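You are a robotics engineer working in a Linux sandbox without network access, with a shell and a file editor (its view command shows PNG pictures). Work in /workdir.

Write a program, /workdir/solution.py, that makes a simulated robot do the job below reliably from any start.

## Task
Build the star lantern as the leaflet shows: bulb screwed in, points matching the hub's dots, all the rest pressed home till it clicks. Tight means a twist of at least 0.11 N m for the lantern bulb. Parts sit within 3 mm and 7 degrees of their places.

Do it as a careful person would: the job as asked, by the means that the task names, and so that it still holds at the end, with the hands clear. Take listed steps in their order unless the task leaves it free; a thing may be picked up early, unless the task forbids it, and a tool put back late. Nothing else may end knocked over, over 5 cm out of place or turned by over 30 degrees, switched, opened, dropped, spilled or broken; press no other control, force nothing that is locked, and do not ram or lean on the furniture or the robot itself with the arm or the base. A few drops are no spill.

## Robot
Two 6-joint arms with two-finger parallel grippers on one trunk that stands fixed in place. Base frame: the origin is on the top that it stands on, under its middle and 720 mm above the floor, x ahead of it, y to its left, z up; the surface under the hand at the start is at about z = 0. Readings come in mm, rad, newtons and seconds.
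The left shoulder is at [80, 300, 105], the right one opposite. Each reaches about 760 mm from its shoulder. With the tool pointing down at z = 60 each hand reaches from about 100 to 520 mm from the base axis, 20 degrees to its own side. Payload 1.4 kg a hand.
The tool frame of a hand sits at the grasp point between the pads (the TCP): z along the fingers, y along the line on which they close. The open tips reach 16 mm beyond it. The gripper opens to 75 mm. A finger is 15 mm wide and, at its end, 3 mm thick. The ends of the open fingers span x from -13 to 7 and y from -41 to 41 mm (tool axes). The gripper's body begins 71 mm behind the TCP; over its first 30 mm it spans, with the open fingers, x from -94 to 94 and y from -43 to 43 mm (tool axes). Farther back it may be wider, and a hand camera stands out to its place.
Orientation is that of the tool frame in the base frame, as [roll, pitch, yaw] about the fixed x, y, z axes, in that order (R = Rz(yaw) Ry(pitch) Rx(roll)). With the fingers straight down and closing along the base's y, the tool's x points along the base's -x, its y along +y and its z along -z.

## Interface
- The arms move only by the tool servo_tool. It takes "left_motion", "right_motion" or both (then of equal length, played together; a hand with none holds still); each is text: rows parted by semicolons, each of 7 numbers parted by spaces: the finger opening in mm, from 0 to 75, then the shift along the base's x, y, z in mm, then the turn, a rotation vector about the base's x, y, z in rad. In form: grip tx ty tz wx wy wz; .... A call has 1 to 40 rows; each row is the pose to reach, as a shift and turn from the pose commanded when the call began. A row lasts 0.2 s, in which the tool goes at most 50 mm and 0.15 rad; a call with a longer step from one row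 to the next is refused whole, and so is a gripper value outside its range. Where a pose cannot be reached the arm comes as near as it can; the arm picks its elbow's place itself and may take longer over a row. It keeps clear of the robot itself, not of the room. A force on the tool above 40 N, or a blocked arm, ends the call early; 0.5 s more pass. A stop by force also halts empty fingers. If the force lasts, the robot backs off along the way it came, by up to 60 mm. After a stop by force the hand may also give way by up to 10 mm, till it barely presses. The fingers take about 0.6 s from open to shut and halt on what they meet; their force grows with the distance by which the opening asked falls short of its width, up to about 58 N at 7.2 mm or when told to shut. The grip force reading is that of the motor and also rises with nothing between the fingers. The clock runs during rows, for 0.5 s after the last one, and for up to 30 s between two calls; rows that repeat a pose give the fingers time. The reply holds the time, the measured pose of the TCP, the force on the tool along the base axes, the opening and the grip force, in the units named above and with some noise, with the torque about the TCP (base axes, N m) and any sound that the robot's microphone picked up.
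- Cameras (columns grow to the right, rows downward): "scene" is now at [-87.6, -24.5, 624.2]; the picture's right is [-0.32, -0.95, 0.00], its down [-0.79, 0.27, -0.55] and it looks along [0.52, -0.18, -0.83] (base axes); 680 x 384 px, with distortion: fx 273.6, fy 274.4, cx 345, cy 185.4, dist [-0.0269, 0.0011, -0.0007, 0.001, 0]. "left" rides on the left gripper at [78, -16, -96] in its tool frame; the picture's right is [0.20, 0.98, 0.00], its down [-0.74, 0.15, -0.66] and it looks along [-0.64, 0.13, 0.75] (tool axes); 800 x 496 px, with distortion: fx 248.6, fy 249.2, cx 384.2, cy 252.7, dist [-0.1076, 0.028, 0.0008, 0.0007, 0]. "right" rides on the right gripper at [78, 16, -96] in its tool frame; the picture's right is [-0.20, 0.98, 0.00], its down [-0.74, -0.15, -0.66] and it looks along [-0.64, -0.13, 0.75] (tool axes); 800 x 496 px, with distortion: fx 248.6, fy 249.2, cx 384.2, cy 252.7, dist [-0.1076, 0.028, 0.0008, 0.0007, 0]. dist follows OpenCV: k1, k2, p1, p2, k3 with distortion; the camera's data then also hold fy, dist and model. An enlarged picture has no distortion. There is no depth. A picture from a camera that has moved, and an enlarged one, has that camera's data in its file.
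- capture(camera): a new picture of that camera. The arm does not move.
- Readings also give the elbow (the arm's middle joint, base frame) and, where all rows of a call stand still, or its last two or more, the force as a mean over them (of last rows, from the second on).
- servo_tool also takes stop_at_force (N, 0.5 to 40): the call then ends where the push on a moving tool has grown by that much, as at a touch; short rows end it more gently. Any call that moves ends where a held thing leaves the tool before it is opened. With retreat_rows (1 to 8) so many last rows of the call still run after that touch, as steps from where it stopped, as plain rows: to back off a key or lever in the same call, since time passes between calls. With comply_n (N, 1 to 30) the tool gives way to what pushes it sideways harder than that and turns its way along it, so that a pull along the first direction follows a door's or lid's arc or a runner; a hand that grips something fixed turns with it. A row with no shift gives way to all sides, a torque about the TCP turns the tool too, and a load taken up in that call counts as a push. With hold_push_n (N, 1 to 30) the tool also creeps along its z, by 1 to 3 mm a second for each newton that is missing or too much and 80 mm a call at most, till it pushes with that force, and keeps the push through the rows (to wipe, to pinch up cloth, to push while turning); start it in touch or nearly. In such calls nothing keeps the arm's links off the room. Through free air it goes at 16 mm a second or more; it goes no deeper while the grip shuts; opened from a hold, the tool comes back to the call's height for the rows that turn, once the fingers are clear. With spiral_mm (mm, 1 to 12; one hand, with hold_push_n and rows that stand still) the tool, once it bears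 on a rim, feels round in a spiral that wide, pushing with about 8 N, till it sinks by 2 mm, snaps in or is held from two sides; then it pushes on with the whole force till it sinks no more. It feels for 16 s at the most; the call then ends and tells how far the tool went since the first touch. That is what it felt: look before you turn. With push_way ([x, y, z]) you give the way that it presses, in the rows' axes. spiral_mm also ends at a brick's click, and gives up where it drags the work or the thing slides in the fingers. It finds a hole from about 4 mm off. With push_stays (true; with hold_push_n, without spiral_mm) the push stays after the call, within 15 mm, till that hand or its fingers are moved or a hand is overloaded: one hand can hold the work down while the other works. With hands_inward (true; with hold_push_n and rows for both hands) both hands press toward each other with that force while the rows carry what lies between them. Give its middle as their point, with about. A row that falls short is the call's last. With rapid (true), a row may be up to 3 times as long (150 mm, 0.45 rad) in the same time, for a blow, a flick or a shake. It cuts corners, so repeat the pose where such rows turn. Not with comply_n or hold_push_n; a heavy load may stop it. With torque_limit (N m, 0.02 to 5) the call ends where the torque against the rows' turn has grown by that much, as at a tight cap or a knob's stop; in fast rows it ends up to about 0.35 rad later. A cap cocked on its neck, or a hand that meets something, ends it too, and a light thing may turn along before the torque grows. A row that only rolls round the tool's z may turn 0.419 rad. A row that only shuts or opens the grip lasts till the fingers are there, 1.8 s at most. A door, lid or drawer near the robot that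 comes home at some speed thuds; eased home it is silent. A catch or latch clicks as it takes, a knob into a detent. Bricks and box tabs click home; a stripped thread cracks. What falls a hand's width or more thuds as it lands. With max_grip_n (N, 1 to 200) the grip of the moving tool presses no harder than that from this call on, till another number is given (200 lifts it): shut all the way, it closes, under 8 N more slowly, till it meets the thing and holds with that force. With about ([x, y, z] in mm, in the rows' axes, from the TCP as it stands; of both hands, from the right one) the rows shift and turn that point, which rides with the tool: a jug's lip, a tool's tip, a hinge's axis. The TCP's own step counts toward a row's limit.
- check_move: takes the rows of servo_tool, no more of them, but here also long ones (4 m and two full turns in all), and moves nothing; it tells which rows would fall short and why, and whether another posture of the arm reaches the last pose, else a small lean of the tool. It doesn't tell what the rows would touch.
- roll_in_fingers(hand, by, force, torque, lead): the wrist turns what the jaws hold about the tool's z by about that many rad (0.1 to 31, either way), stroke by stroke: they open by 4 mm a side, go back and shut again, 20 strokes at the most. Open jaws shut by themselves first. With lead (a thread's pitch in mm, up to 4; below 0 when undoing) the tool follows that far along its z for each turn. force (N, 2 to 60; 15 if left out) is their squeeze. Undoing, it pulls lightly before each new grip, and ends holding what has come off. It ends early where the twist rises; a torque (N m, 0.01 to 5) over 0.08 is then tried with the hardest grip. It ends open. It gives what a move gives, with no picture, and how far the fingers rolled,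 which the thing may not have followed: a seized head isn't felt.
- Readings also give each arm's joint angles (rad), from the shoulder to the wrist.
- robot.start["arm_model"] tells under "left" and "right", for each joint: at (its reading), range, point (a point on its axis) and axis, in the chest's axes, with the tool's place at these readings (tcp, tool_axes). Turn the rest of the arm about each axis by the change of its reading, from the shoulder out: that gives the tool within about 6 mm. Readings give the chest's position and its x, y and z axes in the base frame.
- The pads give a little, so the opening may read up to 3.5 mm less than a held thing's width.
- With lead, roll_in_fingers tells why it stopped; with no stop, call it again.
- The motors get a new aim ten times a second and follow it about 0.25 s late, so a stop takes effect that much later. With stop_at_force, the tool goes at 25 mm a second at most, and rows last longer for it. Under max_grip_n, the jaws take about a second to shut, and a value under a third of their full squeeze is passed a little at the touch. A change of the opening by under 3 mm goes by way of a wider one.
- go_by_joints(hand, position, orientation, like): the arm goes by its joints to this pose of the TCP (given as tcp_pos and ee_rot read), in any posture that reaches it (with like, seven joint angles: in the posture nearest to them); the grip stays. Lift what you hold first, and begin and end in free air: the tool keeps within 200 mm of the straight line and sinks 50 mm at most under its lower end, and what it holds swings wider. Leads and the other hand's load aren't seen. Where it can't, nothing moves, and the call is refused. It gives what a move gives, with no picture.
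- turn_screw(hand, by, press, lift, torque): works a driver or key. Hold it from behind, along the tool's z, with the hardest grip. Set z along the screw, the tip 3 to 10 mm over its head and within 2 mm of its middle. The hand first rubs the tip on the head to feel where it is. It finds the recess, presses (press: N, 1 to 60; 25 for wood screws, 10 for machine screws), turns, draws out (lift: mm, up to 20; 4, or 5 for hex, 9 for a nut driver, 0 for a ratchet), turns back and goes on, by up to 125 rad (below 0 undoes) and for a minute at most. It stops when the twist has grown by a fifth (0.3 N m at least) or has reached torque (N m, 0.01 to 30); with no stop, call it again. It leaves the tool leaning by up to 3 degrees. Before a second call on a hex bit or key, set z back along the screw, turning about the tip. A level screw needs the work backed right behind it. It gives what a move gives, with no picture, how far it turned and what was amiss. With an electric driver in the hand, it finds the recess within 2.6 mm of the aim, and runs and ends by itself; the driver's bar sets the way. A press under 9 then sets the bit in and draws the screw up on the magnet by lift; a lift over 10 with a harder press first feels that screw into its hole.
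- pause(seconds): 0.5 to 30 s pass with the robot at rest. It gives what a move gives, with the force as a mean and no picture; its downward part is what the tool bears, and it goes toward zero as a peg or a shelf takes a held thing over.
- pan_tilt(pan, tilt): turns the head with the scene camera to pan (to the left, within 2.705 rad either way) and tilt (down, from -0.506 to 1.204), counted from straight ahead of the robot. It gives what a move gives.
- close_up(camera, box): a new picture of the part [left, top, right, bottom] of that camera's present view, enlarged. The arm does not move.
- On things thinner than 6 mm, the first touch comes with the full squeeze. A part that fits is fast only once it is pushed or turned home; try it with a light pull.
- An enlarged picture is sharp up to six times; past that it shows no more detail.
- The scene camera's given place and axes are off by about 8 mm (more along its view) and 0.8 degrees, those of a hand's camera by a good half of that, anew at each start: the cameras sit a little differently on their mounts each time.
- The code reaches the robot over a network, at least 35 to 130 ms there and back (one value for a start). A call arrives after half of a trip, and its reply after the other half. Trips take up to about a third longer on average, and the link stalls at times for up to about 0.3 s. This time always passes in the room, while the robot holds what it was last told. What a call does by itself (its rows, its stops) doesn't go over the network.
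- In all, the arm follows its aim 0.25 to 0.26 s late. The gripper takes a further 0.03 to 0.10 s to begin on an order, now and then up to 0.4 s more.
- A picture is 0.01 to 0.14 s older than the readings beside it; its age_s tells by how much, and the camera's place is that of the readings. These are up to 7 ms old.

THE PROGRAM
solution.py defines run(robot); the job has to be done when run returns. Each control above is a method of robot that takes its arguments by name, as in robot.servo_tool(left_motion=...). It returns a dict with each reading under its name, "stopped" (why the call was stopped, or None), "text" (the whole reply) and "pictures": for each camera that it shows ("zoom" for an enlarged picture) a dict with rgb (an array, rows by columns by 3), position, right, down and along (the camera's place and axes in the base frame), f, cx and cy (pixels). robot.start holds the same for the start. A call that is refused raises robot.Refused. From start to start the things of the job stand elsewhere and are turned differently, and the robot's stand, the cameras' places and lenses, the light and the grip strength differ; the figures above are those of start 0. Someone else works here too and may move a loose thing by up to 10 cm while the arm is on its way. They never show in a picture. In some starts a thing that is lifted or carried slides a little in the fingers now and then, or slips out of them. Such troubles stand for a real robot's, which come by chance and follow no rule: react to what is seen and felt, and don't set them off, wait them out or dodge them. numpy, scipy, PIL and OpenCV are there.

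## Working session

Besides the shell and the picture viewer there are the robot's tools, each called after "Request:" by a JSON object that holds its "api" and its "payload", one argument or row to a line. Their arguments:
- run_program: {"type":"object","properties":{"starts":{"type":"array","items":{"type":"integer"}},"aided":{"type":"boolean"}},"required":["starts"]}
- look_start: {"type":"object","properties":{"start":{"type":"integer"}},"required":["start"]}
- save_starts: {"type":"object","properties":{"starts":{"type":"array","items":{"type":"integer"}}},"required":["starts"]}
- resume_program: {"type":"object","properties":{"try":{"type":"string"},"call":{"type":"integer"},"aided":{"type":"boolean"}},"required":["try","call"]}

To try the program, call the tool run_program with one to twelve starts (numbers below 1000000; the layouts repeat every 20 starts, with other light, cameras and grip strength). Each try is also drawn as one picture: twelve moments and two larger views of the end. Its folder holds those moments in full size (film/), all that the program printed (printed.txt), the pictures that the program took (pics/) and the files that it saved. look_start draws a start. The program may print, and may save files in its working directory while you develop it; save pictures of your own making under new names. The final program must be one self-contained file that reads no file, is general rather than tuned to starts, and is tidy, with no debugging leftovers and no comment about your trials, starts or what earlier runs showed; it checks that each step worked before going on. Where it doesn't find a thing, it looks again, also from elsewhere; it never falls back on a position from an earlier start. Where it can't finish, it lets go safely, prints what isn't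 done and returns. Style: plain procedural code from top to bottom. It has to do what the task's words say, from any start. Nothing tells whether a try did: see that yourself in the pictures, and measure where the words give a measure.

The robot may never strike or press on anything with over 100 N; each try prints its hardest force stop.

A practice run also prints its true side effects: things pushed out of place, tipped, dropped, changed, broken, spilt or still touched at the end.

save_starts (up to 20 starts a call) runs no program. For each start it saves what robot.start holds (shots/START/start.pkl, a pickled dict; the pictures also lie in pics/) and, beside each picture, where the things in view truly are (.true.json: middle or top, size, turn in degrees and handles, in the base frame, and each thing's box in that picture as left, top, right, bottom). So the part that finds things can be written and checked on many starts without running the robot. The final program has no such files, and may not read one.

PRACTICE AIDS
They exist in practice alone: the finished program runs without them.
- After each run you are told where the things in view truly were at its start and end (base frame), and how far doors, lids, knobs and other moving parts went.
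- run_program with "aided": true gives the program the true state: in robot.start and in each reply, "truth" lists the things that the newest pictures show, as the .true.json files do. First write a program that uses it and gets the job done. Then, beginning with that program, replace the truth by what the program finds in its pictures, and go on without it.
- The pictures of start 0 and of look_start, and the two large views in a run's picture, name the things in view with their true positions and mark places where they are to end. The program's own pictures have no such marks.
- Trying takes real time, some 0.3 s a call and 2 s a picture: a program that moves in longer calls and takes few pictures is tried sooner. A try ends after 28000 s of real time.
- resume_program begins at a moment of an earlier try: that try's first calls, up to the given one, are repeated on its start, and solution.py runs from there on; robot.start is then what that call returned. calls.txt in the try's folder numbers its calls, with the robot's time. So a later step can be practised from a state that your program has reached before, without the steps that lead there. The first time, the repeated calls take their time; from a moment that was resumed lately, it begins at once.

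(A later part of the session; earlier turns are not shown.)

```bash
cd /workdir/dev; cat f_plan.py
```

```text
from e_find import *
# ---------------------------------------------------------------- grasps

def finger_back(z):
    return np.interp(z, [-71, -58, -40, -12, 16], [-88, -75, -51, -26.5, -5])


def fan(kind, centre, width, depth, floor, pitches, steepest, axes=np.eye(4), leans=(), cost=0.0, slack=8, aside=0.0, axis=None):
    """Grasps that close on one pair of faces, or across a round axis, pitched about the closing line. The tips pass the
    centre by depth. Those pitched by steepest at most may mount the part, and keep above floor. Grasps with the same
    key hold the part alike; the part follows a lean, and the shift aside, as the pads close. They open by slack a side."""
    grasps = []
    for side in (0,) if kind in ROUND else (0, 180):
        for pitch in pitches:
            hold = shift(*centre) @ axes @ spin("z", side) @ spin("y", pitch) @ DOWN @ shift(-1, 0, depth - 16)
            final = abs(pitch) <= steepest
            if final:
                hold = shift(z=max(0.0, floor - apply(hold, [[-5, 0, 16], [7, 0, 16]])[:, 2].min())) @ hold
            x, y, z = apply(inv(hold), MESH[kind]["points"]).T
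            if ((abs(y) - width / 2 > 1.5) & (abs(y) - width / 2 < slack + 6) & (z < 15.7) & (x < 8) & (x > finger_back(z))).any():
                continue
            for pose in [spin("z", turn) @ hold for turn in (range(0, 360, 15) if kind in ROUND else [0])]:
                for lean in (0, *leans, *(-lean for lean in leans)):
                    grasps.append(dict(key=(width, round(math.degrees(turn_of(axes).sum())), side, pitch), hold=pose, width=width,
                                       final=final, lean=lean, slack=slack, axis=UP if kind in ROUND else axis,
                                       tool=shift(aside) @ turned(pose, axes[:3, 0] * math.radians(lean), centre),
                                       centre=apply(inv(pose), centre), cost=cost + (lean / 8) ** 2))
    return grasps


def eye_grasps(kind, pitches, cost):
    """Grasps on the square eye with one finger over its stem. Their pitch rolls the part about its length. With a pitch
    above 0 the camera can't see the gap over the stem, so these keep farther off it."""
    return [grasp for pitch in pitches
            for grasp in fan(kind, (0, 0, 5), 13.7, 0.7 - abs(pitch) / 28 - 1.3 * (pitch > 10), 0, [pitch], 36, spin("z", 90),
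                             cost=cost + 3 * (pitch > 10), slack=5, aside=-2)]


def skirt_grasps():
    """Grasps round the tassel's skirt, which serve to move and to roll it."""
    return [grasp for roll in range(-165, 181, 15)
            for grasp in fan("tassel", (48, 0, -4.3), 22.4, 3.5, 0, (0, -25, 25, -50, 50), -1, spin("x", roll), axis=np.eye(3)[0])]


def point_grasps(kind):
    """Grasps across the broad end; the steepest ones, which fetch a point from afar, hold it by its front corners."""
    return (fan(kind, (5.5, 0, 10), 54, 4.5, 5.5, (0, -12, 12, -24, 24, -33, 33, -40, 40), 25, leans=(6, 12)) +
            fan(kind, (11.5, 0, 11), 54, 4.5, 0, (-38, -43, -46), -1, leans=(6, 12), cost=2))


GRASPS = {kind: point_grasps(kind) for kind in ("red point", "yellow point", "green point")}
GRASPS["bulb"] = fan("bulb", (0, 0, 21), 18, 5, 14, (0, -15, 15, -30, 30, -50, 50, -90, 90, -70, 70), 50)
GRASPS["battery"] = fan("battery", (0, 0, 22), 12, 4, 16, (0, -15, 15, -30, 30, -50, 50, -90, 90, -70, 70), 50)
GRASPS["ring"] = fan("ring", (0, 0, 13), 71.2, 6, 6, (0, -15, 15, -30, 30), 30)
GRASPS["dome"] = fan("dome", (0, 0, 51.5), 17.4, 4.5, 47, (0, -15, 15, -30, 30), 30)
GRASPS["loop"] = (fan("loop", (-1.5, 0, 6.5), 13.7, 2.5, 3.8, (0, -15, 15, -30, 30), 30, leans=(8,)) +
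                  eye_grasps("loop", (0, -15, 15, -30, 30), 12))
GRASPS["tassel"] = (fan("tassel", (0, 0, 6.5), 13.7, 2.5, 3.4, range(-36, 37, 12), 36, leans=(8, 16)) +
                    eye_grasps("tassel", range(-54, 55, 9), 4) + skirt_grasps())
TOOLS = {kind: np.array([grasp["tool"] for grasp in grasps]) for kind, grasps in GRASPS.items()}

# Pushes with shut fingers, for a point that lies where it can't be gripped: the face (x into it), the length of the push,
# and how the point is likely to move. Those near the tip swing it round its broad end.
PUSHES = [(face, length, shift(*face[:3, 0] * length)) for length in (40, 80)
          for face in (shift(-17.5, 0, 6), shift(73.7, 0, 7) @ spin("z", 180), *(shift(33, -20 * s, 7) @ spin("z", 110 * s) for s in (-1, 1)))]
PUSHES += [(shift(58, -11 * s, 7) @ spin("z", 122 * s), 45, shift(8, 3 * s) @ spin("z", 40 * s) @ shift(-8)) for s in (-1, 1)]
PUSHERS = np.array([shift(-14) @ spin("z", yaw) @ spin("y", pitch) @ spin("x", lean) @ DOWN @ shift(-1, 0, -16)
                    for yaw in range(0, 360, 30) for pitch in (0, -20, 20, -33, 33, -42, 42) for lean in (0, -15, 15, -30, 30)])

# ---------------------------------------------------------------- room to move

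CELL, CORNER, TALL = 2.0, np.array([-400.0, -1000.0]), 2000.0
FOLDED = np.array([0.0, -0.25, 1.75, 1.35, math.pi / 2, 0.0])
GIRTH = np.array([[58 * math.cos(a), 58 * math.sin(a), 0] for a in np.arange(8) * math.pi / 4] + [[0, 0, -58]])
WRIST_MOTOR = np.array([[-x, y, z] for x in (60, 98) for y in (-27, 27) for z in (-27, 27)])
LANTERN = join(*(moved(MESH[kind], seat) for kind, seat in STEPS))


@functools.lru_cache(maxsize=None)
def gripper_points(hand, width, opening, margin):
    """Points on the gripper, grown by a margin, and in the space that its fingers sweep between two openings."""
    def span(a, b, step):
        return np.linspace(a, b, 2 + int((b - a) / step))

    points = []
    for z in (16, 11, 5, -3, -12, -22, -33, -45, -58):
        more = margin + 0.04 * (16 - z)
        thick = np.interp(z, [-58, -40, -12, 16], [27, 16.9, 6.3, 2.2])
        points += [(x, s * y, z) for x in span(finger_back(z) - more, 7 + more, 9) for s in (-1, 1)
                   for y in span(width / 2 + 1, opening / 2 + thick + more, 9)]
    more = margin + 1
    side = max(43, opening / 2 + 27) + more
    points += [(x, y, z) for x in span(-94 - more, 10 + more, 15) for y in span(-side, side, 15) for z in (-71 + more, -105)]
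    points += [(x, y, -57 + more) for x in span(-96 - more, -76, 10) for y in span(-side, side, 10)]
    points += [(x, 16 * MIRROR[hand] + y, z) for x, z in ((35, -90), (62, -100), (78, -93), (94 + more, -82 + more), (112 + more, -100), (80, -135))
               for y in (-25 - more, 0, 25 + more)]
    points += [(-44 + 45 * math.cos(a), 45 * math.sin(a), z) for a in np.arange(8) * math.pi / 4 for z in (-130, -200)]
    return np.array(points)


def arm_points(hand, q):
    """Points round the elbow, the forearm and the wrist, with the motor that stands out from it."""
    bends = np.array([q[1], q[1] + q[2] - ELBOW_BEND, q[1] + q[2] + q[3]])
    links = np.array([UPPER_ARM, FOREARM, WRIST_LINK])
    elbow, forearm_end, wrist = np.c_[20 + np.cumsum(links * np.sin(bends)), np.zeros(3), np.cumsum(links * np.cos(bends))]
    points = [joint + GIRTH for joint in (elbow, (elbow + forearm_end) / 2, forearm_end, wrist)]
    points.append(wrist + apply(spin("y", math.degrees(bends[2])), WRIST_MOTOR))
    return apply(shift(*shoulder(hand)) @ spin("z", math.degrees(q[0])), np.vstack(points))


def height_map(job, hand, but=None, more=()):
    """The height of whatever a hand has to keep above, cell by cell."""
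    H = hub_pose(job["cal"])
    patches = []
    for mesh, U in placed_meshes(job, but) + [(BOARD, H), *more]:
        corners = apply(U, mesh["points"])[mesh["quads"]]
        patches += zip(corners[:, :, 2].max(1), corners)

    def block(x0, x1, y0, y1, top, T=H):
        patches.append((top, apply(T, [[x0, y0, 0], [x1, y0, 0], [x1, y1, 0], [x0, y1, 0]])))

    def column(T, r, top):
        patches.append((top, apply(T, [[r * math.cos(a), r * math.sin(a), 0] for a in np.arange(12) * math.pi / 6])))

    for k in range(20):
        block(LEAFLET[0] + 4.8 * k, FAR_WALL, *LEAFLET[1:], 13.3 * (k + 1))
    for inset, top in ((0, 25), (25, 50), (50, 75)):
        block(SHIRT[0] + inset, FAR_WALL, SHIRT[1] + inset / 2, SHIRT[2] - inset / 2, top)
    block(FAR_WALL, 1500, -1500, 1500, TALL)
    block(-1500, 1500, -1500, -SIDE_WALL, TALL)
    block(-1500, 1500, SIDE_WALL + 100, 1500, TALL)
    column(shift(5), 66, 40)
    column(shift(-5), 50, TALL)
    for arm in HANDS:
        at = shift(*shoulder(arm))
        block(-36, 36, -101, 101, 6, at)
        column(at, 45, 150)
        if arm != hand and "parking" in job[arm]:
            block(-110, 300, -70, 70, TALL, at @ spin("z", math.degrees(job[arm]["parking"][0])))
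    heights = np.zeros((1000, 700), np.float32)
    for top, corners in sorted(patches, key=lambda patch: patch[0]):
        cv2.fillConvexPoly(heights, np.round((corners[:, :2] - CORNER) / CELL * 8).astype(np.int32), float(top), shift=3)
    return heights


def clearance(heights, points):
    column, row = np.clip(np.round((points[:, :2] - CORNER) / CELL).astype(int), 0, [699, 999]).T
    return float((points[:, 2] - heights[row, column]).min())


def off_upper_arm(hand, q, points):
    """The least distance of points from the arm's own upper link."""
    out = np.array([math.cos(q[0]), math.sin(q[0]), 0])
    along = out * math.sin(q[1]) + [0, 0, math.cos(q[1])]
    relative = points - shoulder(hand) - 20 * out
    return float(np.linalg.norm(relative - np.clip(relative @ along, 0, UPPER_ARM)[:, None] * along, axis=1).min())


def reach_costs(job, hand, poses, widths):
    """How awkward it is for an arm to bring its fingers to each pose, round things of these widths (without end where
    it can't), and the poses, raised a little where the tips would touch the ground."""
    lean = np.degrees(np.arccos(np.clip(-poses[:, 2, 2], -1, 1)))
    tips = np.stack([poses[:, :3] @ [x, 0, 16, 1] + s * (widths[:, None] / 2 + 5) * poses[:, :3, 1] for x in (-5, 7) for s in (-1, 1)])
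    lift = np.maximum(0.0, 1.5 - (tips[..., 2] - ground_at(job, tips)).min(0))
    poses = poses.copy()
    poses[:, 2, 3] += lift
    room = np.minimum(*(joint_room(true_joints(hand, shift(z=z) @ poses, job["cal"])) + z / 1000 for z in (0, 30)))
    costs = 4 * np.maximum(0.0, 1 - room / 0.3) + 4 * np.maximum(0.0, 1 - room / 0.12) + 0.5 * lift ** 2 + lean / 30 + (lean / 30) ** 2
    off_base = np.linalg.norm(poses[:, :3] @ [-30, 0, -63, 1] - shoulder(hand) + 42 * np.array([1, 0, 1]), axis=1) - 177
    costs += 10 * np.maximum(0.0, 1 - off_base / 25) ** 2
    for arm, U in job["failures"]:
        costs += 5 * (arm == hand) * (np.linalg.norm((U - poses)[:, :3] * [40, 40, 40, 1], axis=(1, 2)) < 25)
    return np.where((lean < 75) & (lift < np.where(widths > 20, 5.5, 4)) & (room > 0.05) & (off_base > -8), costs, np.inf), poses


def room_cost(job, hand, T, grasp, heights):
    """What it costs that the gripper is hemmed in at T, and how wide it may open there."""
    q = true_joints(hand, T, job["cal"])
    if clearance(heights, arm_points(hand, q)) > 0:
        for cost, slack, margin in ((0, 8, 5), (1.5, 5, 2.5), (4, 3, 1)):
            opening = min(75.0, grasp["width"] + 2 * min(slack, grasp["slack"]))
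            points = apply(T, gripper_points(hand, grasp["width"], opening, margin))
            if clearance(heights, points) > 0 and off_upper_arm(hand, q, points) > 36:
                return cost, opening
    return math.inf, None


def best_grasps(job, kind, pose, maps, usable=None):
    """For each hand that has a height map and each way to hold the part at this pose: the cheapest usable grasp."""
    table = {}
    grasps = GRASPS[kind]
    own = np.array([grasp["cost"] if usable is None or usable(grasp) else math.inf for grasp in grasps])
    for hand in maps:
        costs, goals = reach_costs(job, hand, pose @ TOOLS[kind], np.array([grasp["width"] for grasp in grasps]))
        costs += own
        for i in np.argsort(costs)[:np.isfinite(costs).sum()]:
            key = hand, grasps[i]["key"]
            best = table[key]["cost"] if key in table else math.inf
            if costs[i] < best:
                more, opening = room_cost(job, hand, goals[i], grasps[i], maps[hand])
                if costs[i] + more < best:
                    table[key] = dict(grasps[i], hand=hand, cost=costs[i] + more, goal=goals[i], opening=opening, part=pose)
    return table


def resting_places(job, part):
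    """Poses on free, flat spots beside the lantern in which a part may be taken anew, each with the poses in which it
    may be put down to come to rest so."""
    kind = part["kind"]
    heights = np.minimum(*(height_map(job, hand, part, [(LANTERN, hub_pose(job["cal"]))]) for hand in HANDS))
    free = []
    reach = int((min(RADIUS[kind], 45) + 18) / CELL)
    for x in range(170, 540, 20):
        for y in range(-500, 501, 20):
            column, row = ((np.array([x, y]) - CORNER) / CELL).astype(int)
            patch = heights[row - reach:row + reach, column - reach:column + reach]
            if np.ptp(patch) < 1 and patch.max() < 10 and math.dist((x, abs(y)), shoulder("left")[:2]) > 180:
                free.append((x, y, float(patch.max())))
    spots = []
    for wish in ((300, 0), (200, 0), (400, 0), (300, -130), (300, 130), (380, -300), (380, 300), (480, -150), (480, 150), (330, -480)):
        left = [spot for spot in free if all(math.dist(spot, other) > 50 for other in spots)]
        spots += [min(left, key=lambda spot: math.dist(spot[:2], wish))] if left else []
    attitudes = [] if kind == "bulb" else [[np.eye(4)]]
    if kind in ("bulb", "battery") and part["pose"][2, 2] < 0.5:
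        attitudes.append([spin("y", 90)])
    if kind == "tassel":
        rolls = (TASSEL_ROLL, 22, 115) if abs(roll_of(part["pose"])) > 115 else (TASSEL_ROLL, 22)
        attitudes = [[rolled(s * roll) for roll in rolls] for s in (-1, 1)]
    places = [[shift(*spot) @ spin("z", yaw) @ resting(kind, attitude) for attitude in group] for spot in spots for group in attitudes
              for yaw in ([0] if kind in ROUND and group[0][2, 2] > 0.5 else range(0, 360, 30))]
    return [poses for poses in places if norm((poses[0] - part["pose"])[:3, 3]) > 30 or norm(turn_of(poses[0] @ inv(part["pose"]))) > 0.45]


def mounting_grasps(job, kind, seat, maps):
    """For each hand and way to hold a part: the cost, the grasp, and that it ends on the seat."""
    puts = best_grasps(job, kind, hub_pose(job["cal"]) @ seat, maps, lambda grasp: grasp["final"] and not grasp["lean"])
    return {key: (put["cost"], put, True) for key, put in puts.items()}


def cheapest(picks, *onwards):
    """The cost, the key and the onward entry of the cheapest pick that leads on."""
    return min(((picks[key]["cost"] + onward[key][0], key, onward[key]) for onward in onwards for key in picks if key in onward),
               default=(math.inf, None, None), key=lambda way: way[0])


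def plan(job, part, seat, aside=False):
    """The next grasp on a loose part, and where to take the part: to its seat or, if no one grasp serves for both or it
    is only to be put aside, to a resting place on the way. None if there is no way."""
    kind = part["kind"]
    maps = {hand: height_map(job, hand, part) for hand in HANDS}
    picks = best_grasps(job, kind, settled(job, part), maps)
    direct, by_rest = mounting_grasps(job, kind, seat, maps), {}
    if picks and (aside or cheapest(picks, direct)[0] > 8):
        places = [[best_grasps(job, kind, pose, maps) for pose in poses] for poses in resting_places(job, part)]
        for tables in places * 3:
            rest = min(cheapest(tables[0], direct, by_rest)[0], 100 if aside else math.inf) + 5
            for key, put in (entry for table in tables for entry in table.items()):
                if not put["lean"] and put["cost"] + rest < by_rest.get(key, [math.inf])[0]:
                    by_rest[key] = put["cost"] + rest, put, False
    cost, key, onward = cheapest(picks, by_rest, {} if aside else direct)
    return key and dict(cost=cost, part=part, pick=picks[key], put=onward[1], mounts=onward[2])


def plan_rest(job, part, seat):
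    """Where a held part, as it now sits in the fingers, is best put down to be taken anew: its pose, the tool's and the
    opening. That is where it was taken, unless it was awkward there."""
    hand, kind, (origin, _, _) = part["hand"], part["kind"], part["origin"]
    maps = {arm: height_map(job, arm) for arm in HANDS}
    direct = mounting_grasps(job, kind, seat, maps)

    def onward(pose):
        return min(cheapest(best_grasps(job, kind, pose, maps), direct)[0], 40)

    least, best = onward(origin) - 3, part["origin"]
    for poses in resting_places(job, dict(part, pose=origin)) if least > 3 else ():
        puts = np.array([pose @ spin("z", turn) for pose in poses for turn in (range(0, 360, 30) if kind in ROUND else [0])])
        costs, goals = reach_costs(job, hand, puts @ inv(part["pose"]), np.full(len(puts), part["width"]))
        i = costs.argmin()
        if costs[i] < least:
            more, opening = room_cost(job, hand, goals[i], dict(width=round(part["width"]), slack=5), maps[hand])
            cost = costs[i] + more + onward(poses[0])
            if cost < least:
                least, best = cost, (puts[i], goals[i], opening)
    dbg_note("REST", round(least, 1), best[0][:3, 3].round(), best[0][2, :3].round(2), best is part["origin"])
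    return best


def plan_push(job, part):
    """The push after which a point is easiest to grip: the hand, the tool's first pose in the point's frame and its way.
    None if no push is worth it."""
    kind, pose = part["kind"], settled(job, part)
    maps = {hand: height_map(job, hand, part) for hand in HANDS}
    shut = dict(width=0, slack=0)

    def grip_cost(pose):
        return min((grasp["cost"] for grasp in best_grasps(job, kind, pose, maps).values()), default=math.inf)

    def highest_under(pose):
        points = apply(pose, MESH[kind]["points"] * [1.1, 1.1, 1]) * [1, 1, 0]
        return min(-clearance(heights, points) for heights in maps.values())

    least, best = grip_cost(pose) - 8, None
    for face, length, motion in PUSHES if least > 5 else ():
        way = unit((pose @ face)[:3, 0] * [1, 1, 0]) * (length + 14)
        stages = [pose @ frame(motion[:3, 3] * k, turn_of(motion) * k) for k in (0.25, 0.5, 0.75, 1)]
        if max(map(highest_under, stages)) > min(highest_under(pose), BOARD_TOP) + 2:
            continue
        then = grip_cost(settled(job, dict(part, pose=stages[-1]))) + length / 40
        for hand in HANDS if then < least else ():
            tools = [shift(*way * k) @ pose @ face @ PUSHERS for k in (0, 0.33, 0.67, 1)]
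            costs = np.max([reach_costs(job, hand, poses, np.zeros(len(PUSHERS)))[0] for poses in tools], 0)
            costs += then + 4 * (1 - np.abs(PUSHERS[:, 0, 1]))
            rooms = [height_map(job, hand)] + [maps[hand]] * 3
            for i in np.argsort(costs)[:(costs < least).sum()]:
                cost = costs[i] + max(room_cost(job, hand, poses[i], shut, heights)[0] for poses, heights in zip(tools, rooms))
                if cost < least:
                    least, best = cost, (hand, face @ PUSHERS[i], way)
    dbg_note("PUSH", kind, round(least, 1), best and (best[0], best[1][:3, 3].round(), best[1][2, :3].round(2), best[2].round()))
    return best


def in_the_way(job, part, kind, seat):
    """Whether a loose part lies so near a seat that it would hinder the work there or be shut in."""
    footprint = np.ones((500, 500), np.uint8)
    for corners in apply(seat, MESH[kind]["points"])[MESH[kind]["quads"]]:
        cv2.fillConvexPoly(footprint, np.round(corners[:, :2] + 250).astype(np.int32), 0)
    points = apply(inv(hub_pose(job["cal"])) @ part["pose"], MESH[part["kind"]]["points"])
    column, row = np.clip(np.round(points[:, :2] + 250).astype(int), 0, 499).T
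    return cv2.distanceTransform(footprint, cv2.DIST_L2, 3)[row, column].min() < 10


def raised(job, hand, T, height):
    """T lifted by as much of the height as the arm can reach."""
    for lift in np.linspace(height, 0, 8):
        if joint_room(true_joints(hand, shift(z=lift) @ T, job["cal"])) > 0.03:
            break
    return shift(z=lift) @ T


def route(job, hand, goal, heights, load=np.zeros((0, 3))):
    """Joint angles along a free way to the goal (joint angles): straight, or higher up, or by the folded posture."""
    cal, start = job["cal"], joints(job, hand)
    opening = 5.0 * math.ceil(max(gap(job, hand), job[hand]["grip"]) / 5)

    def above(q, height):
        T = true_tool(hand, q, cal)
        top = raised(job, hand, T, max(0.0, height - T[2, 3]))[2, 3] - T[2, 3]
        return [q] + [true_joints(hand, shift(z=z) @ T, cal) for z in np.linspace(0, top, 5)[1:] if top > 1]

    def off_trunk(q):
        return np.r_[MIRROR[hand] * min(MIRROR[hand] * q[0], 0.8), q[1:]]

    def worst(path, margin):
        points = np.vstack([gripper_points(hand, opening, opening, margin), load])
        fine = np.vstack([np.linspace(a, b, 2 + int(np.abs(b - a).max() / 0.05)) for a, b in zip(path, path[1:])])
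        return min(clearance(heights, np.vstack([apply(true_tool(hand, q, cal), points), arm_points(hand, q)])) for q in fine)

    for margin, least in ((10, -1), (1, min(0.0, worst([start, start], 1)) - 1)):
        ways = []
        for height, detour in ((0, 0), (90, 0), (115, 0), (145, 0), (115, 1), (145, 1), (115, 2), (145, 2), (180, 0), (180, 2)):
            up, down = above(start, height), above(goal, height)[::-1]
            a, b = off_trunk(up[-1]), off_trunk(down[0])
            between = [[], [a, b], [a, np.r_[a[0], FOLDED[1:5], a[5]], np.r_[b[0], FOLDED[1:5], b[5]], b]][detour]
            ways.append((worst([up[-1], *between, down[0]], margin) + 0.1 * detour, up[1:] + between + down))
            if ways[-1][0] > 12:
                break
        room, path = max(ways, key=lambda way: way[0])
        if room > least:
            return path
    return None


def choose_parking(job, hand):
    """The folded posture, swung as far outward as the room allows."""
    heights = height_map(job, hand)
    for swing in np.arange(1.2, -0.5, -0.1):
        q = FOLDED + [-MIRROR[hand] * swing, 0, 0, 0, 0, 0]
        if clearance(heights, np.vstack([apply(tool_at(hand, q), gripper_points(hand, 75, 75, 40)), arm_points(hand, q)])) > 0:
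            break
    return q
```

View /workdir/runs/034_start324/film.png

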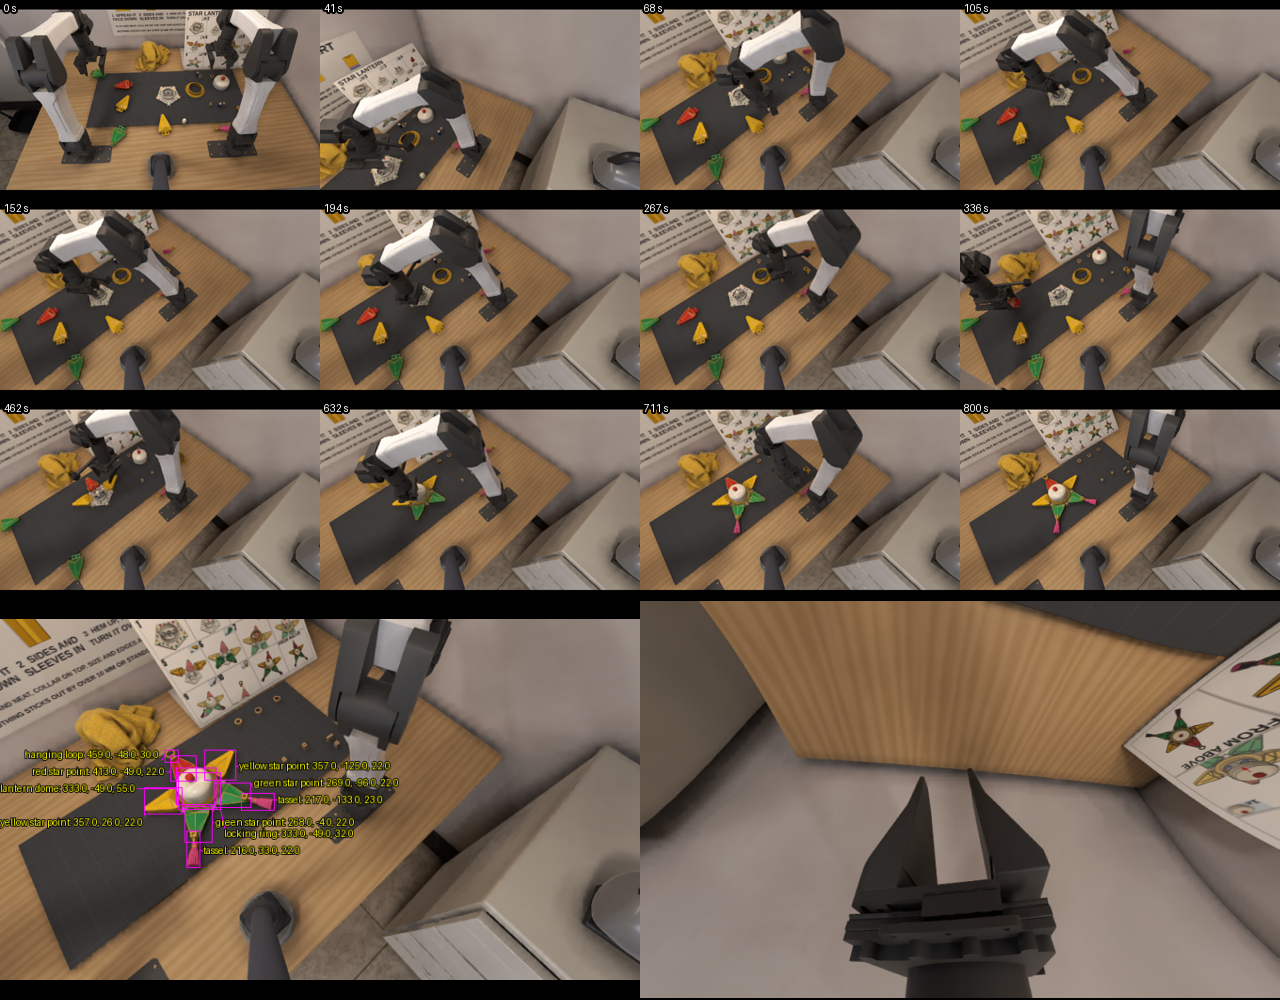

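```bash
cd /workdir/dev; cat e11.py; cat edit.py; cat rep.sh; grep -n "clicks" *.py | grep -v "^e[0-9]\|^x\|^t_" | cut -c1-200
```

```text
def restore(robot, run, n):
    V = [v for v in pickle.load(open("/workdir/runs/%s/views.pkl" % run, "rb")) if v["n"] == n][0]
    job = pickle.loads(V["state"])
    lens = pickle.load(open(sorted(__import__("glob").glob("/workdir/runs/%s/state_*.pkl" % run))[0], "rb"))["lens"]
    robot.start = dict(robot.start, pictures=lens)
    job["robot"] = robot
    take_reading(job, robot.pause(seconds=0.5))
    return job
def dev_run(robot):
    job = restore(robot, "031_start301", 210)
    hand = "right"
    T = tool(job, hand)
    out = way_out(T)
    def tell(tag):
        r = job["reading"]
        dbg_note(tag, tool(job, hand)[:3, 3].round(1), joints(job, hand).round(3), r["right_ft_force"], r["right_moment"], r["stopped"])
    tell("start")
    scene_view(job, (200, -40, 60), 450)
    robot.capture(camera="left"); robot.capture(camera="right")
    for k in range(1, 8):
        move_to(job, hand, shift(*-2.5 * k * out) @ T, tries=0)
        tell("down %.1f" % (2.5 * k))
        if job["reading"]["stopped"]: break
    scene_view(job, (200, -40, 60), 450)
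    robot.capture(camera="right")
def sub(f,a,b):
    t=open(f).read(); assert t.count(a)==1,(f,a,t.count(a)); open(f,'w').write(t.replace(a,b))
def between(f,a,b,new):
    t=open(f).read(); i=t.index(a); j=t.index(b,i) if b else len(t); open(f,'w').write(t[:i]+new+t[j:])
#!/bin/bash
# rep.sh RUN : one line per start
for d in /workdir/runs/$1_start*; do echo "== $(basename $d) $(grep -E 'END' $d/log.txt | cut -c1-60) $(grep MISSING $d/log.txt | cut -d']' -f1,2 | cut -c1-80)"; awk '/PLAN/{p++} /LOST/{l++} /touch/{t++} /STEP/{printf "%s%s:%s/p%d/t%d%s ", substr($5,1,4), ($0 ~ /False/ ? "-FAIL" : ""), $NF, p, t, (l? "/LOST" l : ""); p=0;t=0;l=0} /Traceback/{printf "CRASH "} END{print ""}' $d/log.txt; done
d_arm.py:149:    job["clicks"] += any(line.startswith("heard") and ("snap" in line or "click" in line) for line in reply["text"].splitlines())
g2_mount.py:190:def press(job, part, forces, clicks):
g2_mount.py:191:    """Presses the part down, harder and harder, till it clicks."""
g2_mount.py:194:        if job["clicks"] == clicks and norm(off_seat(job, part)[0][:2]) < 4.5:
g2_mount.py:196:            dbg_state_of(job, part, "press %d clicks %d" % (force, job["clicks"] - clicks))
g2_mount.py:197:    if job["clicks"] > clicks:
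g2_mount.py:199:    return job["clicks"] > clicks
g2_mount.py:221:def press_home(job, part, clicks):
g2_mount.py:223:        press(job, part, (4,), clicks)
g2_mount.py:226:        return press(job, part, (3, 8), clicks) or (grip_higher(job, part) and press(job, part, (4, 9, 15), clicks))
g2_mount.py:227:    return press(job, part, (3, 7, 12, 17), clicks)
g2_mount.py:255:def press_jammed(job, part, clicks):
g2_mount.py:260:               press(job, part, (5, 10, 17, 26), clicks) for _ in range(2) if held_part(job, part["hand"]))
g2_mount.py:343:    hand, kind, clicks = part["hand"], part["kind"], job["clicks"]
g2_mount.py:357:        if seen and job["clicks"] == clicks and not has_sunk(job, part) and norm(off_seat(job, part)[0][:2]) < 4:
g2_mount.py:360:        if seen and job["clicks"] == clicks:
g2_mount.py:365:            done = (job["clicks"] > clicks or seen and (has_sunk(job, part) or stays_put(job, part))) and press_home(job, part, clicks)
g2_mount.py:367:        done = done or stuck and press_jammed(job, part, clicks)
h_main.py:80:    job = dict(robot=robot, reading=start, clicks=0, cal=np.zeros(41), doubts=first_doubts(), hub_found=False, parts=[],
```

```bash
cd /workdir/dev; cat a_geo.py | head -60; cat e_find.py
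```

```text
import functools
import math

import cv2
import numpy as np
from scipy.spatial.transform import Rotation

cv2.setNumThreads(1)


# ---------------------------------------------------------------- frames (4 x 4, mm and rad)

UP = np.array([0.0, 0.0, 1.0])


def frame(place=(0, 0, 0), turn=(0, 0, 0)):
    T = np.eye(4)
    T[:3, :3] = Rotation.from_rotvec(np.array(turn, float)).as_matrix()
    T[:3, 3] = place
    return T


def shift(x=0.0, y=0.0, z=0.0):
    T = np.eye(4)
    T[:3, 3] = x, y, z
    return T


def spin(axis, degrees):
    i, j = {"x": (1, 2), "y": (2, 0), "z": (0, 1)}[axis]
    c, s = math.cos(math.radians(degrees)), math.sin(math.radians(degrees))
    T = np.eye(4)
    T[i, i], T[i, j], T[j, i], T[j, j] = c, -s, s, c
    return T


def inv(T):
    U = np.eye(4)
    U[:3, :3] = T[:3, :3].T
    U[:3, 3] = -T[:3, :3].T @ T[:3, 3]
    return U


def apply(T, points):
    return np.asarray(points, float) @ T[:3, :3].T + T[:3, 3]


def turn_of(T):
    return Rotation.from_matrix(T[:3, :3]).as_rotvec()


def norm(v):
    return float(np.linalg.norm(v))


def unit(v):
    return v / (np.linalg.norm(v, axis=-1, keepdims=True) + 1e-12)


def angle(a, b):
from d_arm import *
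# ---------------------------------------------------------------- finding things

KEY_COLOUR = {"hub": WHITE, "dome": WHITE, "ring": GOLD, "red point": RED, "green point": GREEN, "yellow point": GOLD,
              "tassel": PINK, "loop": GOLD, "battery": BLUE, "bulb": WHITE}
BLOB_SIZE = {"hub": 36, "dome": 26, "ring": 32, "red point": 17, "green point": 17, "yellow point": 17, "tassel": 9,
             "loop": 8, "battery": 5, "bulb": 7}
WAYS = {kind: ways_to_lie(kind) for kind in MESH}


def middle_of(kind, pose):
    return apply(pose, MIDDLE[kind])


def ground_at(job, place, margin=0):
    local = apply(inv(hub_pose(job["cal"])), place)
    return BOARD_TOP * (((abs(local[..., 0] - 2) < 160 + margin) & (abs(local[..., 1]) < 380 + margin)) | (not job["hub_found"]))


def height_over_ground(job, kind, pose):
    """How high a part seems to float. Near the board's edge it gets the benefit of the doubt."""
    points = apply(pose, MESH[kind]["points"])
    least, most = [(points[:, 2] - ground_at(job, points, margin)).min() - on_stand(job, kind, middle_of(kind, pose)) for margin in (5, -5)]
    return float(np.clip(0, least, most))


def settled(job, part):
    """A loose part's pose without the few mm by which the camera saw it above or under the ground."""
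    return shift(z=-np.clip(height_over_ground(job, part["kind"], part["pose"]), -10, 5)) @ part["pose"]


def unspun(kind, old, pose):
    """A new pose of a part, without the turn about its own axis that a fit may have given a round one."""
    pose = pose.copy()
    if kind in ROUND and angle(old[:3, 2], pose[:3, 2]) < 45:
        pose[:3, :3] = frame(turn=turn_between(old[:3, 2], pose[:3, 2]))[:3, :3] @ old[:3, :3]
    return pose


def on_stand(job, kind, place):
    return 16.0 * (kind == "loop" and norm(apply(inv(hub_pose(job["cal"])), place)[:2] - [-107, -330]) < 30)


def placed_meshes(job, but=None):
    """Meshes and poses (base frame) of the hub and of the known parts that no hand holds."""
    things = [(MESH[part["kind"]], pose_of(job, part)) for part in job["parts"] if part is not but and part["state"] != "held"]
    return things + [(HUB, hub_pose(job["cal"]))] * job["hub_found"]


def pose_of(job, part):
    """A loose part's pose is kept in the base frame, a held one's in the tool's and a mounted one's in the hub's."""
    if part["state"] == "held":
        return tool(job, part["hand"]) @ part["pose"]
    return hub_pose(job["cal"]) @ part["pose"] if part["state"] == "mounted" else part["pose"]


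def robot_cover(job, view):
    """What hides things in a view: a hand camera's own fingers, or the arms in the head's picture."""
    if view["camera"] != "scene":
        return [(finger_mesh(gap(job, view["camera"])), tool(job, view["camera"]))]
    links = []
    for hand in HANDS:
        T = read_pose(job["reading"], hand)
        chain = [shoulder(hand) * [1, 1, 0], shoulder(hand), np.array(job["reading"][hand + "_elbow"]), apply(T, -WRIST_TO_TOOL),
                 apply(T, [-44, 0, -60])]
        links += [(lathe([(0, -20), (32, -10), (32, norm(b - a) + 10), (0, norm(b - a) + 20)], DARK, n=8), frame(a, turn_between(UP, b - a)))
                  for a, b in zip(chain, chain[1:])]
    return links


def covered(view, covers):
    """Which pixels of a view show one of these meshes."""
    canvas = np.zeros(view["size"][::-1], np.uint8)
    for mesh, U in covers:
        paint(view, mesh, inv(view["pose"]) @ U, 1, canvas)
    return canvas


def balance(job, view):
    """Sets a camera's gains by the dark grey board, which has to fill much of the view."""
    if view:
        seen = cv2.blur(view["rgb"], (5, 5))[covered(view, robot_cover(job, view)) == 0].astype(float)
        low, high = np.percentile(seen.sum(1), [12, 40])
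        gains = BOARD_GREY / (1 + seen[(low <= seen.sum(1)) & (seen.sum(1) <= high)].mean(0))
        job["gains"][view["camera"]] = np.clip(gains / gains.mean(), 0.8, 1.25) * np.clip(gains.mean() ** 0.8, 0.4, 2)
        dbg_note("GAINS", view["camera"], job["gains"][view["camera"]].round(2))


def refit(view, mesh, pose, mm, degrees, covers=(), reaches=(14, 7, 4), axes=np.eye(4), about=(0, 0, 0), prior=None):
    """Fits a mesh, beginning at a pose (base frame). mm and degrees tell how far its point `about` may be off that pose,
    or off the prior, along the axes."""
    to_camera = inv(view["pose"])
    prior = pose if prior is None else prior
    R = axes[:3, :3].T @ prior[:3, :3]
    A = np.block([[R, R @ np.cross(np.eye(3), about).T], [np.zeros((3, 3)), R]])
    T, quality, known = fit_pose(view, mesh, to_camera @ pose, A.T @ spread(mm, degrees) @ A, reaches,
                                 [(other, to_camera @ U) for other, U in covers], to_camera @ prior)
    dbg_fit(view, mesh, T, covers, quality)
    return view["pose"] @ T, quality, known


def match(view, kind, poses, reach, covers=(), level=True):
    """Slides the part's coloured outline, in each of the poses, over the picture by up to reach mm.
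    Gives scores and poses, the best first. With level the poses keep their height, else their distance."""
    local = apply(inv(view["pose"]), middle_of(kind, poses[0]))
    if local[2] < 20:
        return []
    step, half = RADIUS[kind] / 26, 34
    pad = math.ceil(reach / step)
    aim = frame(turn=turn_between([0, 0, 1], local))
    f = norm(local) / step
    small, wide = [dict(f=f, centre=np.full(2, n - 0.5), size=np.full(2, 2 * n)) for n in (half, half + pad)]
    grid = np.arange(2 * (half + pad)) - (half + pad - 0.5)
    path = pixels(view, apply(aim, np.stack([*np.meshgrid(grid, grid), np.full((len(grid),) * 2, f)], -1))).astype(np.float32)
    to_camera = inv(view["pose"] @ aim)
    seen = ((path >= 0) & (path < view["size"])).all(-1)
    for other, U in covers:
        seen &= paint(wide, other, to_camera @ U, 1) == 0
    mesh = MESH[kind]
    if "point" in kind:
        mesh = dict(mesh, colour=np.full(len(mesh["colour"]), KEY_COLOUR[kind]))
    maps = {colour: np.where(seen, read_at(view["maps"][colour], path), np.float32(0.3))
            for colour in np.unique(mesh["colour"]) if colour not in (DARK, METAL)}
    results = []
    for pose in poses:
        labels = paint(small, mesh, to_camera @ pose, 1)
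        rim = (cv2.dilate(labels, np.ones((7, 7), np.uint8)) > 0) & (labels == 0)
        areas = {colour: max(1, np.count_nonzero(labels == colour)) for colour in maps}
        total = sum(area ** 0.7 for area in areas.values())
        score = sum(cv2.matchTemplate(maps[colour], ((labels == colour) / area - rim / max(1, rim.sum())).astype(np.float32),
                                      cv2.TM_CCORR) * area ** 0.7 / total for colour, area in areas.items())
        row, column = np.unravel_index(score.argmax(), score.shape)
        middle, eye = middle_of(kind, pose), view["pose"][:3, 3]
        ray = apply(inv(to_camera), apply(to_camera, middle) + np.array([column - pad, row - pad, 0]) * step) - eye
        if level and ray[2] < -1:
            ray *= (middle[2] - eye[2]) / ray[2]
        results.append((float(score.max()), shift(*(eye + ray - middle)) @ pose))
    return sorted(results, key=lambda result: -result[0])


def laid_at(job, kind, place):
    """For each attitude, the poses in which a part may lie at a place."""
    base = shift(place[0], place[1], ground_at(job, place) + on_stand(job, kind, place))
    return [[base @ way for way in ways] for ways in WAYS[kind]]


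def fit_resting(job, view, kind, pose, covers, reaches=(14, 7, 4), lateral=8.0):
    """Fits a part that rests on the table or the board, and settles it there along the line of sight."""
    upright = kind in ("bulb", "battery", "tassel") and abs(pose[2, 0 if kind == "tassel" else 2]) > 0.9
    degrees = (1.5, 1.5, 20) if upright or kind == "hub" else (8, 8, 20)
    axes = np.eye(4)
    if kind == "tassel" and not upright:
        axes, degrees = spin("z", yaw_of(pose)), (25, 5, 20)
    pose, quality, known = refit(view, EDGES[kind], pose, (lateral, lateral, 2.5), degrees, covers, reaches, axes, MIDDLE[kind])
    excess = roll_of(pose) - math.copysign(TASSEL_ROLL, roll_of(pose))
    if kind == "tassel" and not upright and abs(excess) < 9:
        pose = pose @ TASSEL_AXIS @ spin("z", -0.7 * excess) @ inv(TASSEL_AXIS)
    ray = middle_of(kind, pose) - view["pose"][:3, 3]
    drop = np.clip(height_over_ground(job, kind, pose), -30, 30)
    if view["camera"] != "scene":
        drop *= 0.5 * math.exp(-(drop / 8) ** 2) * min(1.0, (ray[2] / 95) ** 2)
    return shift(*ray * drop / max(-ray[2], 0.3 * norm(ray))) @ pose, quality, known


def recognise(job, view, kind, place, reach, but=None):
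    """Looks for a part that lies anyhow within reach of a place. Gives how sure that is, and the pose."""
    covers = robot_cover(job, view)
    expected = [[but["pose"]]] if but and norm(middle_of(kind, but["pose"]) - place) < 1 else []
    groups = [match(view, kind, poses, reach, covers) for poses in laid_at(job, kind, place)]
    if not all(groups):
        return 0.0, None
    top, found = max((group[0] for group in groups), key=lambda guess: guess[0])
    found = middle_of(kind, found)
    if abs(ground_at(job, found) - ground_at(job, place)) > 1:
        groups += [match(view, kind, poses, 15, covers) for poses in laid_at(job, kind, found)]
    pixel = view["f"] / norm(np.asarray(place) - view["pose"][:3, 3])
    reaches = [int(np.clip(pixel * RADIUS[kind] * share, least, 30)) for share, least in ((0.2, 6), (0.1, 5), (0.03, 4))]
    near = [(mesh, U) for mesh, U in placed_meshes(job, but) if 25 < norm(U[:3, 3] - place) < 120]
    best = 0.0, None
    if kind == "battery":  # its colour alone doesn't tell which way it points
        groups.append([(score, pose @ shift(z=20) @ spin("x", 180)) for score, pose in groups[-1]])
    for group in [match(view, kind, poses, reach, covers) for poses in expected] + groups:
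        for score, pose in group[:4 if kind == "hub" else 2]:
            if score > max(0.3, top - 0.2, group[0][0] - 0.1) and norm(middle_of(kind, pose) - found) < 25:
                pose, quality, _ = fit_resting(job, view, kind, pose, covers + near, reaches)
                score = max([0.0] + [score for score, _ in match(view, kind, [pose], 1, covers)])
                sure = math.sqrt(quality * score) - 0.04 * (kind in ROUND and pose[2, 2] < 0.5)
                dbg_note("   guess", kind, "score %.2f quality %.2f sure %.2f" % (score, quality, sure), middle_of(kind, pose).round(1), pose[2, :3].round(2))
                if sure > best[0]:
                    best = sure, pose
    return best


def likely_places(job, view, kind, but=None):
    """Where the picture has unexplained patches of the part's colour and size."""
    spacing = max(2.0, BLOB_SIZE[kind] / 4)
    xs, ys = np.meshgrid(np.arange(-40, 780, spacing), np.arange(-800, 800, spacing), indexing="ij")
    grid = np.stack([xs, ys, np.full(xs.shape, 6 + MIDDLE[kind][2])], -1)
    local = apply(inv(view["pose"]), grid)
    taken = covered(view, placed_meshes(job, but) + robot_cover(job, view) + [(LEAFLET_SHEET, hub_pose(job["cal"]))] * job["hub_found"])
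    colour = view["maps"][KEY_COLOUR[kind]] * (cv2.dilate(taken, np.ones((5, 5), np.uint8)) == 0)
    path = pixels(view, local)
    inside = ((path >= 0) & (path < view["size"])).all(-1) & (local[..., 2] > 20)
    top = read_at(colour, path) * inside
    near, far = [cv2.GaussianBlur(top, (0, 0), k * BLOB_SIZE[kind] / spacing) for k in (0.7, 1.6)]
    strength = near - far
    peaks = (strength >= cv2.dilate(strength, np.ones((7, 7)))) & (strength > 0.12)
    return [place for place in grid[peaks][np.argsort(-strength[peaks])] if open_ground(job, place)][:8]


def open_ground(job, place):
    """Whether a part can lie at this place."""
    x, y, _ = apply(inv(hub_pose(job["cal"])), place)
    taken = x > FAR_WALL or abs(y) > SIDE_WALL or any(x0 + 8 < x and y0 + 8 < y < y1 - 8 for x0, y0, y1 in (LEAFLET, SHIRT))
    return not (job["hub_found"] and taken) and 55 < min(math.dist(place[:2], shoulder(hand)[:2]) for hand in HANDS) < 700


def missing(job, kind):
    return sum(step == kind for step, _ in STEPS) - sum(part["kind"] == kind for part in job["parts"])


def doubles(job, kind, place, but=None):
    """The known parts of a kind that lie so near a place that a part seen there is taken to be one of them."""
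    return [part for part in job["parts"] if part is not but and part["kind"] == kind and part["state"] != "held" and
            norm(middle_of(kind, pose_of(job, part)) - place) < np.clip(0.8 * RADIUS[kind], 22, 35)]


def find_in(job, view, kind, but=None):
    """Parts of a kind in a view that are not known yet, each checked in an enlarged picture."""
    guesses = [match(view, kind, sum(laid_at(job, kind, place), [])[::3 if kind == "tassel" else 1], 0.5 * RADIUS[kind] + 5,
                     robot_cover(job, view)) for place in likely_places(job, view, kind, but)]
    for score, pose in sorted((guess[0] for guess in guesses if guess), key=lambda guess: -guess[0])[:4]:
        place = middle_of(kind, pose)
        mirage = any(sort == kind and norm(other - place) < 15 for sort, other in job["mirages"])
        if score < 0.4 or doubles(job, kind, place, but) or (mirage and norm(place - view["pose"][:3, 3]) > 300):
            continue
        close = look(job, view["camera"], place, RADIUS[kind] + 15)
        sure, pose = recognise(job, close, kind, place, 12, but) if close else (0, None)
        if sure > 0.5 and open_ground(job, middle_of(kind, pose)) and not doubles(job, kind, middle_of(kind, pose), but):
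            yield pose


def take_stock(job, view):
    for kind in KEY_COLOUR:
        if view and missing(job, kind) > 0:
            for pose in find_in(job, view, kind):
                job["parts"].append(dict(kind=kind, pose=pose, state="loose"))
                if not missing(job, kind):
                    break
```

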